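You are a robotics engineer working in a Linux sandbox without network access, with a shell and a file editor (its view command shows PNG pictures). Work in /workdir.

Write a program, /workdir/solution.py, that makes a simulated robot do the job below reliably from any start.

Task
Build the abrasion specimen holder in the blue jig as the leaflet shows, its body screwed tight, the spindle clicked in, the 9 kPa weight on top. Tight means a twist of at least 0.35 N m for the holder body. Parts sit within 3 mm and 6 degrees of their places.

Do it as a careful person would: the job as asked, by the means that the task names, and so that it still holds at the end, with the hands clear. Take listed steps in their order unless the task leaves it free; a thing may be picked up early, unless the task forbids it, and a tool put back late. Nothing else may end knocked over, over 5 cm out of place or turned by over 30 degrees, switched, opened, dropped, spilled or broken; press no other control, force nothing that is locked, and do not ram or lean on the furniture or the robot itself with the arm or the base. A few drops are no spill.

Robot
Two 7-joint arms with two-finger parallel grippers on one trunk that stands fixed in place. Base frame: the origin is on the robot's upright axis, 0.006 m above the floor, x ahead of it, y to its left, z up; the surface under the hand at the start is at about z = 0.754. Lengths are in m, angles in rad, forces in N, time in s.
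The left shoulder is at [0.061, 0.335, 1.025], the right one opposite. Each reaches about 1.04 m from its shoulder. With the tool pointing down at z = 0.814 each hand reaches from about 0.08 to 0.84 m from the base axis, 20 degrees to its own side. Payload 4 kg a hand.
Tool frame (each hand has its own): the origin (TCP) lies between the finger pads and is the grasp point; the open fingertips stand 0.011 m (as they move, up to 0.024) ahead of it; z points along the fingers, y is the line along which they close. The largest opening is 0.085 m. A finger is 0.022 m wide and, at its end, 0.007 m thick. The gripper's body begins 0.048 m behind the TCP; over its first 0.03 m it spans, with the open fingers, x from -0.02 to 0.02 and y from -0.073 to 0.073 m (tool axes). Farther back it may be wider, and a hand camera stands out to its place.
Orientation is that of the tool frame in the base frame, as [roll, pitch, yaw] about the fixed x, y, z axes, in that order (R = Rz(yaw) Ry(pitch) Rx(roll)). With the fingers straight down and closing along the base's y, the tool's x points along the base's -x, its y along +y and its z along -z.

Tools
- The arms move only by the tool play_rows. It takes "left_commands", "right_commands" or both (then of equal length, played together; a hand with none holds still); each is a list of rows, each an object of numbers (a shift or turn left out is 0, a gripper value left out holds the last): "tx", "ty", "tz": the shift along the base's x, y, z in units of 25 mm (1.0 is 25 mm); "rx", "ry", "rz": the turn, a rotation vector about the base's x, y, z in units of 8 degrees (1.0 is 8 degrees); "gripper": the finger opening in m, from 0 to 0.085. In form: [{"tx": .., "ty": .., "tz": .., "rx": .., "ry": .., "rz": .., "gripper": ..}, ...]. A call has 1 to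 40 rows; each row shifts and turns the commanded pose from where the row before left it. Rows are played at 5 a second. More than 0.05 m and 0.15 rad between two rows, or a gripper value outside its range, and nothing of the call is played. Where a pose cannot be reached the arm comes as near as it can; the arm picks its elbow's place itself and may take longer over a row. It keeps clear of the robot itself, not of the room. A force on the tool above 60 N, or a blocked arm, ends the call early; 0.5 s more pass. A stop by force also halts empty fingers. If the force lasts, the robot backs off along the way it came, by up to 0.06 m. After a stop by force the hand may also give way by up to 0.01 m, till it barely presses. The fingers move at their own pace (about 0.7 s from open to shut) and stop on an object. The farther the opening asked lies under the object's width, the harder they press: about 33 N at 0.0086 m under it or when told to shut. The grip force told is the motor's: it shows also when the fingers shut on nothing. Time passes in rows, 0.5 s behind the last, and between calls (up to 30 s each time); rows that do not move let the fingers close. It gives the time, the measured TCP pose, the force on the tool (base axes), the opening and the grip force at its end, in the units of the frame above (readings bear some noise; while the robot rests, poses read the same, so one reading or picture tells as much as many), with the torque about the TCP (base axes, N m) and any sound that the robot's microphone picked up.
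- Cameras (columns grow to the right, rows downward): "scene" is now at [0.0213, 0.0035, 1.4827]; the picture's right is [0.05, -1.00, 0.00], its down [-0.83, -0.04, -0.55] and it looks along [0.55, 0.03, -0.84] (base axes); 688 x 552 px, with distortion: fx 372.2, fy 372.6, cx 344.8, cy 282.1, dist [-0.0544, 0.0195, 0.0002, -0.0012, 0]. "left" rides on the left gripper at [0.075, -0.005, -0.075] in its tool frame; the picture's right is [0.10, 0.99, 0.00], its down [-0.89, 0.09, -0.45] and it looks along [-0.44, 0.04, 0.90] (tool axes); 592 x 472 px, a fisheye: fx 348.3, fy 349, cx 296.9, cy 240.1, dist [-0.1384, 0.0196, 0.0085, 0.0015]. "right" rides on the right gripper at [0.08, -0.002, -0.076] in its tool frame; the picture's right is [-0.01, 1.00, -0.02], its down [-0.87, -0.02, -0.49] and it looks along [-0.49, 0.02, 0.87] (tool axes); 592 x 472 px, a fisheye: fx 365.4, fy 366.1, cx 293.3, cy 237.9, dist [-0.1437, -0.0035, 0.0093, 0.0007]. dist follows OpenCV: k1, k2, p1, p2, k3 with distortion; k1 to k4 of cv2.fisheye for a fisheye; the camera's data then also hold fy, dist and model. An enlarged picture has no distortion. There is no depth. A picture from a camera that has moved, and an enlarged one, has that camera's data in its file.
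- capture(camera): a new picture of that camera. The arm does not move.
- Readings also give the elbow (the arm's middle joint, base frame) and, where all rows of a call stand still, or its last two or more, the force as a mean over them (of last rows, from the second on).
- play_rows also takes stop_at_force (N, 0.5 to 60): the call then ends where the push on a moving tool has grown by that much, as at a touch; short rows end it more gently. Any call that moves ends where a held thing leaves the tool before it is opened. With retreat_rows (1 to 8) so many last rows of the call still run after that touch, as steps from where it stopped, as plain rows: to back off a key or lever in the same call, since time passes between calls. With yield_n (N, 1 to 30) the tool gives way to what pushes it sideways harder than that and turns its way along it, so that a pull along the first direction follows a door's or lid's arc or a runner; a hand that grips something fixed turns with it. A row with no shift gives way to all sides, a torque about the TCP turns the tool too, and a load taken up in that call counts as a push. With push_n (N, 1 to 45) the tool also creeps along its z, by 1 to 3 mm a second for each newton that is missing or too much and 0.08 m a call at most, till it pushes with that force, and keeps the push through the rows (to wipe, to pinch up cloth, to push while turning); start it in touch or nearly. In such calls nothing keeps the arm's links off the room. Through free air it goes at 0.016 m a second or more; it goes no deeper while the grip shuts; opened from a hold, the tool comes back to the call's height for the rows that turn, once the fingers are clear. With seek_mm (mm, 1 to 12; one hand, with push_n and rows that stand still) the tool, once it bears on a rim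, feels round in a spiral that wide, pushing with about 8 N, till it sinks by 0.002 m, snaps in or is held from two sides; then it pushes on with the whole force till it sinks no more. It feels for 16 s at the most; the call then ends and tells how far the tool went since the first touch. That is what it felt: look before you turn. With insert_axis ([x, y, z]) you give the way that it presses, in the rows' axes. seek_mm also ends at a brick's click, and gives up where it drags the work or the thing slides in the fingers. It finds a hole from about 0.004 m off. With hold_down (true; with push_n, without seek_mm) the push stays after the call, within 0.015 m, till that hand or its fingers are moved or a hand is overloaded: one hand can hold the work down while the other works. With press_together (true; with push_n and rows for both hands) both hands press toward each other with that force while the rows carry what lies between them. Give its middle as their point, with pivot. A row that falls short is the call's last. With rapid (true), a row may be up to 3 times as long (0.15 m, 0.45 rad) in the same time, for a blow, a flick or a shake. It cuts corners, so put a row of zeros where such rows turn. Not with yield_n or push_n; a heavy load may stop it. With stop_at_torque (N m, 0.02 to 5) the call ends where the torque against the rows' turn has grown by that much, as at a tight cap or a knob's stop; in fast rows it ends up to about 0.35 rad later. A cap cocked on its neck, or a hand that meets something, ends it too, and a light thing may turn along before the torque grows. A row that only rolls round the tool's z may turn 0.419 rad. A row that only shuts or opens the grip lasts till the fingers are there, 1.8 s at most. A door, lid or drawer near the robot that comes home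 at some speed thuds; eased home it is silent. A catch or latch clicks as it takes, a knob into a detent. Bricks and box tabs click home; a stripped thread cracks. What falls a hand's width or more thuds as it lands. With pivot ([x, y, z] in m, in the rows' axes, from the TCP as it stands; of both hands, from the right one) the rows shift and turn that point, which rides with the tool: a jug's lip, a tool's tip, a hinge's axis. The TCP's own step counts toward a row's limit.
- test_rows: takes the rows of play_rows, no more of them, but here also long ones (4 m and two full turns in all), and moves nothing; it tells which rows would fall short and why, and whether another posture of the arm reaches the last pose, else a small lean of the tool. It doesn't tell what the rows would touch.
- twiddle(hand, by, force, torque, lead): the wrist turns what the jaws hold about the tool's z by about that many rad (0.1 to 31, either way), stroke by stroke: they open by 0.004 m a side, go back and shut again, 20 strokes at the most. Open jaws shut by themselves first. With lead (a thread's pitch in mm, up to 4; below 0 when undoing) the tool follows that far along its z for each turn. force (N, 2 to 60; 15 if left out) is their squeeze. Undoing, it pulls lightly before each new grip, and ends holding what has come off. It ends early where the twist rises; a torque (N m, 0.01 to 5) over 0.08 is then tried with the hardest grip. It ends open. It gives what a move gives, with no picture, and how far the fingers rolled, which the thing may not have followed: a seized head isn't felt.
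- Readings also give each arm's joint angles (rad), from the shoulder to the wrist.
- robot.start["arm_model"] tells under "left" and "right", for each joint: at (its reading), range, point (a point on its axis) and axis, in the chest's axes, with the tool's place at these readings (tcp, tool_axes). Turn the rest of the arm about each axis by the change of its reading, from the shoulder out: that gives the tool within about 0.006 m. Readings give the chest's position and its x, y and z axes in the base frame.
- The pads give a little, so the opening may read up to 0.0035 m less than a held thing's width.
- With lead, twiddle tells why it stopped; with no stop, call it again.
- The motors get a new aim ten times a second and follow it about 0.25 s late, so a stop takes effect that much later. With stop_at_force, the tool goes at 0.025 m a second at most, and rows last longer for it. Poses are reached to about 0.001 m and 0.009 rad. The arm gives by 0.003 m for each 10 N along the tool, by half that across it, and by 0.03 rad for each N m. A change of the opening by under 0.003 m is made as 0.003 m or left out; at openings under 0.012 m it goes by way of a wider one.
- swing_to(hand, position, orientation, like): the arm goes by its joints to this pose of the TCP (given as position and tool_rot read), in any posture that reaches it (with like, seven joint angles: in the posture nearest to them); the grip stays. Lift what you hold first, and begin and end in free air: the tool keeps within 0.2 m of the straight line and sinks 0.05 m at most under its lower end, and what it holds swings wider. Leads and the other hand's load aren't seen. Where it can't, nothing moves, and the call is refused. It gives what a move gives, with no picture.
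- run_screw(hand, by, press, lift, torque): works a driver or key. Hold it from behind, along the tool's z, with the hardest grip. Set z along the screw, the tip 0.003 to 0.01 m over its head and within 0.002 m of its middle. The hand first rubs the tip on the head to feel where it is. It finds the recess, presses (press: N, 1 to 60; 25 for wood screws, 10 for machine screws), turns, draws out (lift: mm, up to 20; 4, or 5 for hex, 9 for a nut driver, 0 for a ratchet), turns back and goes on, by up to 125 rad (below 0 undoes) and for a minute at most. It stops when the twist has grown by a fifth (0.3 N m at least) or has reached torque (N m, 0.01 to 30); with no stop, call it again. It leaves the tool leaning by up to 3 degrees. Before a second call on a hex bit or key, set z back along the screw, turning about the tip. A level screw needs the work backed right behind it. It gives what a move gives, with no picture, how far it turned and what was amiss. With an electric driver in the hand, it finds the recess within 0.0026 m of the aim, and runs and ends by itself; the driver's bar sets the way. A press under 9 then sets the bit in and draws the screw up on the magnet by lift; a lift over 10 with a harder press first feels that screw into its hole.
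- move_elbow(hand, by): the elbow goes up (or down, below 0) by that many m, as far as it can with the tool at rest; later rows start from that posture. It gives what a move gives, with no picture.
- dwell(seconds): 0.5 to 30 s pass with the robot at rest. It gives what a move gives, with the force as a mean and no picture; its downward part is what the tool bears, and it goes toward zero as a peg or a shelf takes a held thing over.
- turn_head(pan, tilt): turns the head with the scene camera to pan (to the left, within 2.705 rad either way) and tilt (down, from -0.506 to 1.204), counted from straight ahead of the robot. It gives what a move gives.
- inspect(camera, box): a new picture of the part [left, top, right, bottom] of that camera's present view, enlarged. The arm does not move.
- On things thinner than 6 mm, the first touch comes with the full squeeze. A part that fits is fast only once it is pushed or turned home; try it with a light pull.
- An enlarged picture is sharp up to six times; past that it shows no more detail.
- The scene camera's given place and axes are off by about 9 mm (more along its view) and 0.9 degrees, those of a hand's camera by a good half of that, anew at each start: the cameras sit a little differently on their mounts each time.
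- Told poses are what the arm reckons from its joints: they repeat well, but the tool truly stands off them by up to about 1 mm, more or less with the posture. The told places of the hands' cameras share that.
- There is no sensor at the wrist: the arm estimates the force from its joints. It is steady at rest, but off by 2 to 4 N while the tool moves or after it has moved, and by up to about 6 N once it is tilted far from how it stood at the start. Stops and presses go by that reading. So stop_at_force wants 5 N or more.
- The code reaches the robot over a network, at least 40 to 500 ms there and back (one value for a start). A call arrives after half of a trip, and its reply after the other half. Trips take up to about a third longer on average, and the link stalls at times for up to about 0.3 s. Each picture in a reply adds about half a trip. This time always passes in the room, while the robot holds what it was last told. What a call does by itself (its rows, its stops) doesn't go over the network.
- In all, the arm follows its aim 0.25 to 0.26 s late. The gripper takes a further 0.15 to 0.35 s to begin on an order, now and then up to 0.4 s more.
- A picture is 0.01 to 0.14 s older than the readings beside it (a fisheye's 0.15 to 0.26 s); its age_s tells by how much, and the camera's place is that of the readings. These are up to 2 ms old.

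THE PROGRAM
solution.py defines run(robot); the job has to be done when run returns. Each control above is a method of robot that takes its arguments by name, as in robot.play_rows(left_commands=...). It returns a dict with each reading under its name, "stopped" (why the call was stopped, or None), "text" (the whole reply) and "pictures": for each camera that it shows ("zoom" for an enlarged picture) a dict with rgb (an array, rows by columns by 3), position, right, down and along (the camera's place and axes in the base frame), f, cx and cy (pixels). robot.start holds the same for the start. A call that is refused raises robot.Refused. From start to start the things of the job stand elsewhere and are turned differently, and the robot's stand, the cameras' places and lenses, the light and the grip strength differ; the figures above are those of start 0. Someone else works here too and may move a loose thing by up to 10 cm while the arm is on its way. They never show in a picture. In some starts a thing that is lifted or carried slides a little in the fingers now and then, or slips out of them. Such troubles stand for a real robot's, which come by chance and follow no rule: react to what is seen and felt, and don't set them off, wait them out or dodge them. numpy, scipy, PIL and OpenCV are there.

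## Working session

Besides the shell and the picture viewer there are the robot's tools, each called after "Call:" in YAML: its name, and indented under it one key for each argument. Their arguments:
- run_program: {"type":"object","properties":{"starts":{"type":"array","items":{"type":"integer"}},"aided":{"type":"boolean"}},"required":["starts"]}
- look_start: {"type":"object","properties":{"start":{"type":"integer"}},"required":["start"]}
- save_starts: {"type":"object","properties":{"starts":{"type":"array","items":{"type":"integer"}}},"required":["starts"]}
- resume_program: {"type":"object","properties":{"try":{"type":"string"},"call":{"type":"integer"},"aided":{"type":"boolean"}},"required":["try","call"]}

Start 0 reads:
t: 0.0
left_position: [0.4771, 0.4066, 0.9964]
left_tool_rot: [-3.141, 0.0, 3.138]
left_contact_force: [0.0, 0.0, 0.0]
left_ft_torque: [0.0, 0.0, 0.0]
left_grip_width: 0.0852
left_grasp_force: 0.0
left_joint angles: [0.195, 0.339, 0.522, 1.649, -0.178, 1.201, -2.773]
left_elbow: [0.2009, 0.3081, 1.4211]
right_position: [0.3757, -0.0161, 1.0147]
right_tool_rot: [-3.142, 0.0, 3.14]
right_contact_force: [0.0, 0.0, 0.0]
right_ft_torque: [0.0, 0.0, 0.0]
right_grip_width: 0.0852
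right_grasp_force: 0.0
right_joint angles: [0.75, 0.354, -0.042, 1.524, 0.016, 1.262, 2.347]
right_elbow: [0.1701, -0.2339, 1.4189]
chest position: [0.0002, -0.0, 1.0247]
chest axes: [[1.0, -0.0004, 0.0], [0.0004, 1.0, 0.0], [0.0, 0.0, 1.0]]
head pan, tilt: [0.045, 0.99]
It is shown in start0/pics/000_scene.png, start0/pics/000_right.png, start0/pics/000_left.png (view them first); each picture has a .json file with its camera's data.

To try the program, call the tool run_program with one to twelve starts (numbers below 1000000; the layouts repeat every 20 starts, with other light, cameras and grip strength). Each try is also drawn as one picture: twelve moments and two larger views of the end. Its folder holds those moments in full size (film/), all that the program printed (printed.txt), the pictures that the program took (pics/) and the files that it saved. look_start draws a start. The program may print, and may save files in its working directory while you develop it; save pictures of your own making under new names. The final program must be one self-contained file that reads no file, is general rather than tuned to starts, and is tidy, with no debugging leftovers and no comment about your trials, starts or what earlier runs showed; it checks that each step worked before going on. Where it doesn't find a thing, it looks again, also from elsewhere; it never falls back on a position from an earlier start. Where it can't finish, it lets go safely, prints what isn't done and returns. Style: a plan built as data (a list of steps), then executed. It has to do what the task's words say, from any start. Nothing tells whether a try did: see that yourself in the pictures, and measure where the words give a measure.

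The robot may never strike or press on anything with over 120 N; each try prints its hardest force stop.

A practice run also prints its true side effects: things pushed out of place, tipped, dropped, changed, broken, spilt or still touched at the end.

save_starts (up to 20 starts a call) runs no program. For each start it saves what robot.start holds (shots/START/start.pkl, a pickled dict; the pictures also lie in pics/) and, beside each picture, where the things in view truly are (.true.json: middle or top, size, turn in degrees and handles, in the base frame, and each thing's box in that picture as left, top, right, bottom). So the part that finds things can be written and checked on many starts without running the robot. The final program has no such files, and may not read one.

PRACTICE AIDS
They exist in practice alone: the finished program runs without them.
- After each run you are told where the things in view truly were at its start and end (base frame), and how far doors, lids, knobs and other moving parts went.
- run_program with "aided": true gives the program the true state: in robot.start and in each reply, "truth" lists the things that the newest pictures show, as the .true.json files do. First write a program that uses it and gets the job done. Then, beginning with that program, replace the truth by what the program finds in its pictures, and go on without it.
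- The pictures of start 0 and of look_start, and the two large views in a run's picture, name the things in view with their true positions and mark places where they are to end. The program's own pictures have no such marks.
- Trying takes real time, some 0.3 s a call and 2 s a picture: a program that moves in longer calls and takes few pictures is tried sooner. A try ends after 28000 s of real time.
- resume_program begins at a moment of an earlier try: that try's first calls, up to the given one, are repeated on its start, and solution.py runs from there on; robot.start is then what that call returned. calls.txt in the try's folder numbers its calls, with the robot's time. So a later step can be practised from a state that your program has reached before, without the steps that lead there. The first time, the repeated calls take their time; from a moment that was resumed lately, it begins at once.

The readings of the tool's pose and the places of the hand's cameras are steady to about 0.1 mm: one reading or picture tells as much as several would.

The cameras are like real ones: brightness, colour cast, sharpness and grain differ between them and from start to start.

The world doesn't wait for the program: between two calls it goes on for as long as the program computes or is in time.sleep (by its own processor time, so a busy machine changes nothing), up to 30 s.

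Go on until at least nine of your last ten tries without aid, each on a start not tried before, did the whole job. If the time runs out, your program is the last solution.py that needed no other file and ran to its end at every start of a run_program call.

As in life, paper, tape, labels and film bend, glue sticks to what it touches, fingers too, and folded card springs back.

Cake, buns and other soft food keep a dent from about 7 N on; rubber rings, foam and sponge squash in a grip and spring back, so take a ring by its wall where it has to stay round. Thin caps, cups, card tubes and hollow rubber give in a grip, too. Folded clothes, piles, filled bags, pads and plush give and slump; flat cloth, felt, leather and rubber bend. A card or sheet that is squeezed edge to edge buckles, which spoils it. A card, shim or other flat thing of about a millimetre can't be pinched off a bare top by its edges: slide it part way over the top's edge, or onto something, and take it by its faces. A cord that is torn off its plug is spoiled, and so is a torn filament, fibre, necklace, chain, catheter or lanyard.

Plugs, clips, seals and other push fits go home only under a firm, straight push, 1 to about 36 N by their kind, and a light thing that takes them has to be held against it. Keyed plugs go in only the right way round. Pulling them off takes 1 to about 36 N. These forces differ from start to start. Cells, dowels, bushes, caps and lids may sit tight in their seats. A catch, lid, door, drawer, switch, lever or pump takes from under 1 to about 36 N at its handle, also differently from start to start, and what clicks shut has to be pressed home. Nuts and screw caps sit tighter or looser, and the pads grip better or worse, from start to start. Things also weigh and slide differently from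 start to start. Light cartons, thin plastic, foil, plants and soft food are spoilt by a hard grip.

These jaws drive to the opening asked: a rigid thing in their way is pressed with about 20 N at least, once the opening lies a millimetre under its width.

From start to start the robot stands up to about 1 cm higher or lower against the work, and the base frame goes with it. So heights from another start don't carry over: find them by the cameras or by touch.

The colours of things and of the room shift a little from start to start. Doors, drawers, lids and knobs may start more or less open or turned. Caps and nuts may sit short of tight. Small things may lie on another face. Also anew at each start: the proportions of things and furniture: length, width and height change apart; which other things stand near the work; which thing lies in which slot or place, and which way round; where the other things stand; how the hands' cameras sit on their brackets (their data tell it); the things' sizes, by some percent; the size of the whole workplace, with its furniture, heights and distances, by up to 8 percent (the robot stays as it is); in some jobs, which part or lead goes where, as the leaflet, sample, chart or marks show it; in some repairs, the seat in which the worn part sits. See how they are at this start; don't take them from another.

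```bash
cd /workdir; ls -laR . | head -50; cat start0/pics/*.json; nproc; free -g; python3 -c "import cv2, scipy, numpy; print(cv2.__version__, scipy.__version__, numpy.__version__)"
```

```text
.:
total 16
drwxr-xr-x  4 agent agent 4096 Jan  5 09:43 .
drwxr-xr-x 22 root  root  4096 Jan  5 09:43 ..
drwxr-xr-x  2 agent agent 4096 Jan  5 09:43 pics
drwxr-xr-x  3 agent agent 4096 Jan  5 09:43 start0

./pics:
total 8
drwxr-xr-x 2 agent agent 4096 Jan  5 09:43 .
drwxr-xr-x 4 agent agent 4096 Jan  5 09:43 ..

./start0:
total 12
drwxr-xr-x 3 agent agent 4096 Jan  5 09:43 .
drwxr-xr-x 4 agent agent 4096 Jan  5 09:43 ..
drwxr-xr-x 2 agent agent 4096 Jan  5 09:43 pics

./start0/pics:
total 1300
drwxr-xr-x 2 agent agent   4096 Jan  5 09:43 .
drwxr-xr-x 3 agent agent   4096 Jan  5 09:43 ..
-rw-r--r-- 1 agent agent    275 Jan  1  1970 000_left.json
-rw-r--r-- 1 agent agent 347457 Jan  1  1970 000_left.png
-rw-r--r-- 1 agent agent    275 Jan  1  1970 000_right.json
-rw-r--r-- 1 agent agent 362150 Jan  1  1970 000_right.png
-rw-r--r-- 1 agent agent    275 Jan  1  1970 000_scene.json
-rw-r--r-- 1 agent agent 595550 Jan  1  1970 000_scene.png
{"position": [0.4009, 0.4027, 1.0719], "right": [-0.1019, 0.9948, -0.0024], "down": [0.8912, 0.0923, 0.4442], "along": [0.4421, 0.0432, -0.8959], "f": 348.3, "cx": 296.9, "cy": 240.1, "fy": 349.0, "dist": [-0.1384, 0.0196, 0.0085, 0.0015], "model": "fisheye", "age_s": 0.199}{"position": [0.2952, -0.0171, 1.0915], "right": [0.0118, 0.9996, 0.0237], "down": [0.8719, -0.0219, 0.4892], "along": [0.4895, 0.015, -0.8719], "f": 365.4, "cx": 293.3, "cy": 237.9, "fy": 366.1, "dist": [-0.1437, -0.0035, 0.0093, 0.0007], "model": "fisheye", "age_s": 0.181}{"position": [0.0213, 0.0035, 1.4827], "right": [0.0456, -0.999, 0.0], "down": [-0.8347, -0.0381, -0.5494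], "along": [0.5488, 0.0251, -0.8356], "f": 372.2, "cx": 344.8, "cy": 282.1, "fy": 372.6, "dist": [-0.0544, 0.0195, 0.0002, -0.0012, 0], "model": "radial", "age_s": 0.03}2
               total        used        free      shared  buff/cache   available
Mem:               3           0           3           0           0           3
Swap:              0           0           0
4.12.0 1.16.1 2.3.5
```

View /workdir/start0/pics/000_scene.png

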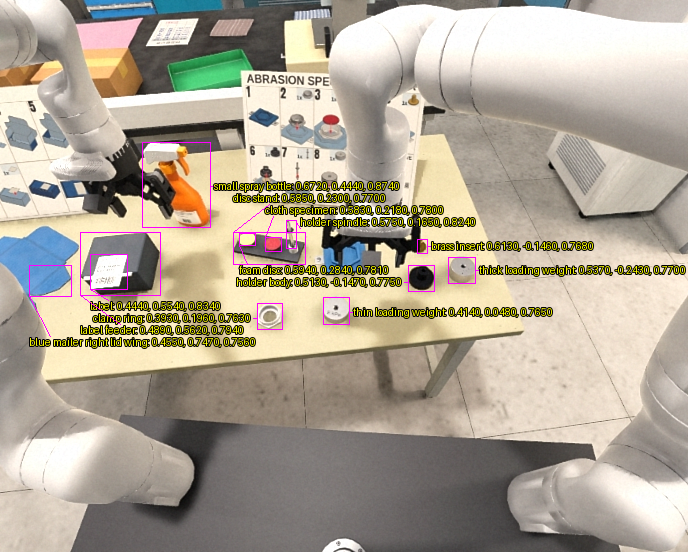

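View /workdir/start0/pics/000_right.png

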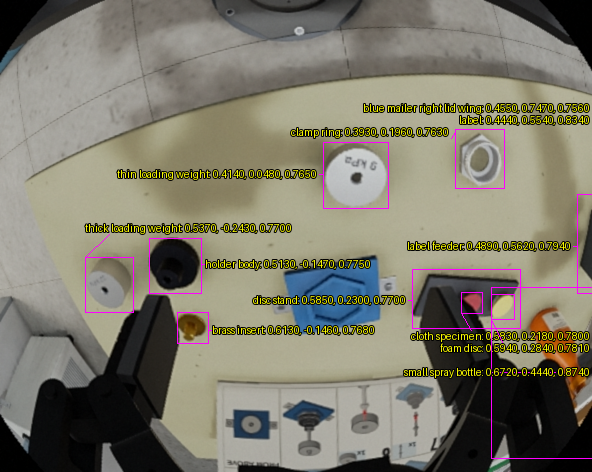

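View /workdir/start0/pics/000_left.png

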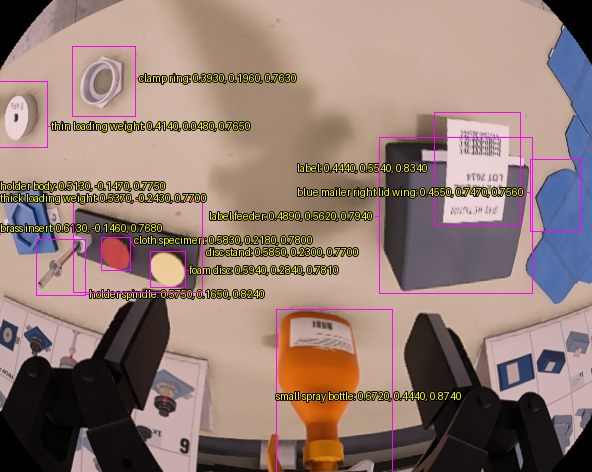

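Call:
save_starts:
  starts: [0,1,2,3,4,5,6,7,8,9,10,11,12,13,14,15,16,17,18,19]

```text
shots/0: start.pkl, pics/000_scene.true.json, pics/000_right.true.json, pics/000_left.true.json
shots/1: start.pkl, pics/000_scene.true.json, pics/000_right.true.json, pics/000_left.true.json
shots/2: start.pkl, pics/000_scene.true.json, pics/000_right.true.json, pics/000_left.true.json
shots/3: start.pkl, pics/000_scene.true.json, pics/000_right.true.json, pics/000_left.true.json
shots/4: start.pkl, pics/000_scene.true.json, pics/000_right.true.json, pics/000_left.true.json
shots/5: start.pkl, pics/000_scene.true.json, pics/000_right.true.json, pics/000_left.true.json
shots/6: start.pkl, pics/000_scene.true.json, pics/000_right.true.json, pics/000_left.true.json
shots/7: start.pkl, pics/000_scene.true.json, pics/000_right.true.json, pics/000_left.true.json
shots/8: start.pkl, pics/000_scene.true.json, pics/000_right.true.json, pics/000_left.true.json
shots/9: start.pkl, pics/000_scene.true.json, pics/000_right.true.json, pics/000_left.true.json
shots/10: start.pkl, pics/000_scene.true.json, pics/000_right.true.json, pics/000_left.true.json
shots/11: start.pkl, pics/000_scene.true.json, pics/000_right.true.json, pics/000_left.true.json
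shots/12: start.pkl, pics/000_scene.true.json, pics/000_right.true.json, pics/000_left.true.json
shots/13: start.pkl, pics/000_scene.true.json, pics/000_right.true.json, pics/000_left.true.json
shots/14: start.pkl, pics/000_scene.true.json, pics/000_right.true.json, pics/000_left.true.json
shots/15: start.pkl, pics/000_scene.true.json, pics/000_right.true.json, pics/000_left.true.json
shots/16: start.pkl, pics/000_scene.true.json, pics/000_right.true.json, pics/000_left.true.json
shots/17: start.pkl, pics/000_scene.true.json, pics/000_right.true.json, pics/000_left.true.json
shots/18: start.pkl, pics/000_scene.true.json, pics/000_right.true.json, pics/000_left.true.json
shots/19: start.pkl, pics/000_scene.true.json, pics/000_right.true.json, pics/000_left.true.json
```

```bash
cd /workdir; ls shots/0/pics; cat shots/0/pics/000_scene.true.json; echo; cat shots/0/pics/000_right.true.json; echo; python3 -c "
import pickle
d=pickle.load(open('shots/0/start.pkl','rb'))
for k,v in d.items():
    if k!='pictures': print(k, v)
for k,v in d['pictures'].items():
    print(k,{a:(b if a!='rgb' else b.shape) for a,b in v.items()})
"
```

```text
000_left.json
000_left.png
000_left.true.json
000_right.json
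000_right.png
000_right.true.json
000_scene.json
000_scene.png
000_scene.true.json
{"time_s": 0.0, "things": [{"name": "clamp ring", "centre": [0.393, 0.196, 0.763], "size": [0.053, 0.061, 0.018], "yaw": -145.0, "tilt": 0, "foot_top_z": [0.754, 0.772], "box": [257, 303, 282, 329]}, {"name": "cloth specimen", "centre": [0.583, 0.218, 0.78], "size": [0.04, 0.04, 0.002], "yaw": -99.0, "tilt": 0, "foot_top_z": [0.779, 0.781], "box": [265, 237, 281, 251]}, {"name": "foam disc", "centre": [0.594, 0.284, 0.781], "size": [0.04, 0.04, 0.003], "yaw": -99.0, "tilt": 0, "foot_top_z": [0.779, 0.782], "box": [239, 233, 255, 245]}, {"name": "brass insert", "centre": [0.613, -0.146, 0.768], "size": [0.04, 0.04, 0.027], "yaw": -34.0, "tilt": 0, "foot_top_z": [0.754, 0.781], "box": [417, 239, 427, 253]}, {"name": "thin loading weight", "centre": [0.414, 0.048, 0.765], "size": [0.059, 0.058, 0.022], "yaw": -100.0, "tilt": 0, "foot_top_z": [0.754, 0.776], "box": [323, 297, 349, 324]}, {"name": "holder body", "centre": [0.513, -0.147, 0.775], "size": [0.059, 0.058, 0.04], "yaw": -165.0, "tilt": 0, "foot_top_z": [0.754, 0.795], "box": [408, 265, 434, 291]}, {"name": "holder spindle", "centre": [0.575, 0.165, 0.824], "size": [0.019, 0.019, 0.104], "yaw": -99.0, "tilt": 0, "foot_top_z": [0.772, 0.876], "box": [286, 220, 296, 248]}, {"name": "label", "centre": [0.444, 0.554, 0.834], "size": [0.064, 0.085, 0.001], "yaw": -80.0, "tilt": 0, "foot_top_z": [0.834, 0.835], "box": [90, 254, 127, 289]}, {"name": "small spray bottle", "centre": [0.672, 0.444, 0.874], "size": [0.105, 0.055, 0.239], "yaw": 84.0, "tilt": 0, "foot_top_z": [0.754, 0.994], "box": [142, 142, 210, 227]}, {"name": "label feeder", "centre": [0.489, 0.562, 0.794], "size": [0.128, 0.126, 0.08], "yaw": -80.0, "tilt": 0, "foot_top_z":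 [0.754, 0.834], "box": [80, 232, 160, 295]}, {"name": "disc stand", "centre": [0.585, 0.23, 0.77], "size": [0.169, 0.063, 0.031], "yaw": -99.0, "tilt": 0, "foot_top_z": [0.754, 0.785], "box": [233, 232, 305, 264]}, {"name": "thick loading weight", "centre": [0.537, -0.243, 0.77], "size": [0.057, 0.056, 0.031], "yaw": -66.0, "tilt": 0, "foot_top_z": [0.754, 0.786], "box": [448, 257, 475, 283]}, {"name": "blue mailer right lid wing", "centre": [0.455, 0.747, 0.756], "handles": [[0.456, 0.723, 0.756]], "moves": "turns", "axis": [-0.9, 0.43, 0.0], "pivot": [0.463, 0.769, 0.756], "now": 0.0, "shut_open": [90.0, 0.0], "box": [29, 265, 71, 296]}]}
{"time_s": 0.0, "things": [{"name": "clamp ring", "centre": [0.393, 0.196, 0.763], "size": [0.053, 0.061, 0.018], "yaw": -145.0, "tilt": 0, "foot_top_z": [0.754, 0.772], "box": [455, 129, 504, 188]}, {"name": "cloth specimen", "centre": [0.583, 0.218, 0.78], "size": [0.04, 0.04, 0.002], "yaw": -99.0, "tilt": 0, "foot_top_z": [0.779, 0.781], "box": [461, 292, 482, 313]}, {"name": "foam disc", "centre": [0.594, 0.284, 0.781], "size": [0.04, 0.04, 0.003], "yaw": -99.0, "tilt": 0, "foot_top_z": [0.779, 0.782], "box": [491, 294, 514, 319]}, {"name": "brass insert", "centre": [0.613, -0.146, 0.768], "size": [0.04, 0.04, 0.027], "yaw": -34.0, "tilt": 0, "foot_top_z": [0.754, 0.781], "box": [177, 312, 208, 343]}, {"name": "thin loading weight", "centre": [0.414, 0.048, 0.765], "size": [0.059, 0.058, 0.022], "yaw": -100.0, "tilt": 0, "foot_top_z": [0.754, 0.776], "box": [323, 142, 388, 208]}, {"name": "holder body", "centre": [0.513, -0.147, 0.775], "size": [0.059, 0.058, 0.04], "yaw": -165.0, "tilt": 0, "foot_top_z": [0.754, 0.795], "box": [149, 238, 201, 293]}, {"name": "holder spindle", "centre": [0.575, 0.165, 0.824], "size": [0.019, 0.019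, 0.104], "yaw": -99.0, "tilt": 0, "foot_top_z": [0.772, 0.876]}, {"name": "label", "centre": [0.444, 0.554, 0.834], "size": [0.064, 0.085, 0.001], "yaw": -80.0, "tilt": 0, "foot_top_z": [0.834, 0.835], "box": [613, 200, 635, 254]}, {"name": "small spray bottle", "centre": [0.672, 0.444, 0.874], "size": [0.105, 0.055, 0.239], "yaw": 84.0, "tilt": 0, "foot_top_z": [0.754, 0.994], "box": [491, 287, 619, 458]}, {"name": "label feeder", "centre": [0.489, 0.562, 0.794], "size": [0.128, 0.126, 0.08], "yaw": -80.0, "tilt": 0, "foot_top_z": [0.754, 0.834], "box": [577, 194, 634, 293]}, {"name": "disc stand", "centre": [0.585, 0.23, 0.77], "size": [0.169, 0.063, 0.031], "yaw": -99.0, "tilt": 0, "foot_top_z": [0.754, 0.785], "box": [412, 269, 520, 328]}, {"name": "thick loading weight", "centre": [0.537, -0.243, 0.77], "size": [0.057, 0.056, 0.031], "yaw": -66.0, "tilt": 0, "foot_top_z": [0.754, 0.786], "box": [85, 257, 133, 312]}, {"name": "blue mailer right lid wing", "centre": [0.455, 0.747, 0.756], "handles": [[0.456, 0.723, 0.756]], "moves": "turns", "axis": [-0.9, 0.43, 0.0], "pivot": [0.463, 0.769, 0.756], "now": 0.0, "shut_open": [90.0, 0.0], "box": [629, 198, 637, 218]}]}
stopped None
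text t: 0.0
left_position: [0.4771, 0.4066, 0.9964]
left_tool_rot: [-3.141, 0.0, 3.138]
left_contact_force: [0.0, 0.0, 0.0]
left_ft_torque: [0.0, 0.0, 0.0]
left_grip_width: 0.0852
left_grasp_force: 0.0
left_joint angles: [0.195, 0.339, 0.522, 1.649, -0.178, 1.201, -2.773]
left_elbow: [0.2009, 0.3081, 1.4211]
right_position: [0.3757, -0.0161, 1.0147]
right_tool_rot: [-3.142, 0.0, 3.14]
right_contact_force: [0.0, 0.0, 0.0]
right_ft_torque: [0.0, 0.0, 0.0]
right_grip_width: 0.0852
right_grasp_force: 0.0
right_joint angles: [0.75, 0.354, -0.042, 1.524, 0.016, 1.262, 2.347]
right_elbow: [0.1701, -0.2339, 1.4189]
chest position: [0.0002, -0.0, 1.0247]
chest axes: [[1.0, -0.0004, 0.0], [0.0004, 1.0, 0.0], [0.0, 0.0, 1.0]]
head pan, tilt: [0.045, 0.99]
t 0.0
left_position [0.4771, 0.4066, 0.9964]
left_tool_rot [-3.141, 0.0, 3.138]
left_contact_force [0.0, 0.0, 0.0]
left_ft_torque [0.0, 0.0, 0.0]
left_grip_width 0.0852
left_grasp_force 0.0
left_joint angles [0.195, 0.339, 0.522, 1.649, -0.178, 1.201, -2.773]
left_elbow [0.2009, 0.3081, 1.4211]
right_position [0.3757, -0.0161, 1.0147]
right_tool_rot [-3.142, 0.0, 3.14]
right_contact_force [0.0, 0.0, 0.0]
right_ft_torque [0.0, 0.0, 0.0]
right_grip_width 0.0852
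right_grasp_force 0.0
right_joint angles [0.75, 0.354, -0.042, 1.524, 0.016, 1.262, 2.347]
right_elbow [0.1701, -0.2339, 1.4189]
chest position [0.0002, -0.0, 1.0247]
chest axes [[1.0, -0.0004, 0.0], [0.0004, 1.0, 0.0], [0.0, 0.0, 1.0]]
head pan, tilt [0.045, 0.99]
arm_model {'left': {'at': [0.196, 0.33842, 0.52098, 1.65003, -0.1782, 1.20026, -2.7728], 'range': [[-3.05433, 3.05433], [-2.19911, 2.19911], [-3.05433, 3.05433], [0.03491, 2.53073], [-3.05433, 3.05433], [-2.04204, 2.04204], [-3.05433, 3.05433]], 'point': [[0.06, 0.33, -0.1284], [0.061, 0.3353, 0.0], [0.1308, 0.3279, 0.1984], [0.2012, 0.3083, 0.3958], [0.3845, 0.3717, 0.3194], [0.4768, 0.4069, 0.2811], [0.477, 0.4067, 0.1136]], 'axis': [[0.0, 0.0, -1.0], [0.1947, 0.9809, 0.0], [0.3257, -0.0646, 0.9433], [-0.2917, 0.9421, 0.1653], [0.8707, 0.3331, -0.3618], [-0.3572, 0.934, 0.0001], [0.0004, 0.0003, -1.0]], 'slides': [False, False, False, False, False, False, False], 'tcp': [0.477, 0.4068, -0.0284], 'tool_axes': [[-1.0, 0.0035, -0.0004], [0.0035, 1.0, 0.0003], [0.0004, 0.0003, -1.0]]}, 'right': {'at': [0.74962, 0.35517, -0.04259, 1.52367, 0.01553, 1.26275, 2.34677], 'range': [[-3.05433, 3.05433], [-2.19911, 2.19911], [-3.05433, 3.05433], [0.03491, 2.53073], [-3.05433, 3.05433], [-2.04204, 2.04204], [-3.05433, 3.05433]], 'point': [[0.06, -0.33, -0.1284], [0.0637, -0.3339, 0.0], [0.1216, -0.2888, 0.1973], [0.1706, -0.2344, 0.3946], [0.3053, -0.0882, 0.3316], [0.3759, -0.0161, 0.2995], [0.3758, -0.0159, 0.132]], 'axis': [[0.0, 0.0, 1.0], [-0.6814, 0.7319, 0.0], [-0.2545, -0.2369, -0.9376], [-0.7099, 0.7041, 0.0148], [-0.6679, -0.6798, 0.3029], [-0.7133, 0.7009, 0.0], [-0.0002, -0.0003, 1.0]], 'slides': [False, False, False, False, False, False, False], 'tcp': [0.3758, -0.0159, -0.01], 'tool_axes': [[-1.0, 0.0006, -0.0002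], [0.0006, 1.0, 0.0003], [0.0002, 0.0003, -1.0]]}}
scene {'position': array([0.0213, 0.0035, 1.4827]), 'right': array([ 0.0456, -0.999 ,  0.    ]), 'down': array([-0.8347, -0.0381, -0.5494]), 'along': array([ 0.5488,  0.0251, -0.8356]), 'f': 372.2, 'cx': 344.8, 'cy': 282.1, 'fy': 372.6, 'dist': array([-0.0544,  0.0195,  0.0002, -0.0012,  0.    ]), 'model': 'radial', 'age_s': 0.03, 'rgb': (552, 688, 3)}
right {'position': array([ 0.2952, -0.0171,  1.0915]), 'right': array([0.0118, 0.9996, 0.0237]), 'down': array([ 0.8719, -0.0219,  0.4892]), 'along': array([ 0.4895,  0.015 , -0.8719]), 'f': 365.4, 'cx': 293.3, 'cy': 237.9, 'fy': 366.1, 'dist': array([-0.1437, -0.0035,  0.0093,  0.0007]), 'model': 'fisheye', 'age_s': 0.181, 'rgb': (472, 592, 3)}
left {'position': array([0.4009, 0.4027, 1.0719]), 'right': array([-0.1019,  0.9948, -0.0024]), 'down': array([0.8912, 0.0923, 0.4442]), 'along': array([ 0.4421,  0.0432, -0.8959]), 'f': 348.3, 'cx': 296.9, 'cy': 240.1, 'fy': 349.0, 'dist': array([-0.1384,  0.0196,  0.0085,  0.0015]), 'model': 'fisheye', 'age_s': 0.199, 'rgb': (472, 592, 3)}
```

```bash
cd /workdir; mkdir -p tmp; python3 -c "
import pickle, numpy as np, cv2
for b in range(0,20,6):
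    ims=[]
    for s in range(b,b+6):
        d=pickle.load(open(f'shots/{s%20}/start.pkl','rb'))
        im=d['pictures']['scene']['rgb'][:440].copy()
        cv2.putText(im,str(s),(10,30),0,1,(255,0,0),2)
        ims.append(im)
    m=np.vstack([np.hstack(ims[i:i+2]) for i in (0,2,4)])
    cv2.imwrite(f'tmp/m{b}.png',m[...,::-1])
"
```

```text
(no output)
```

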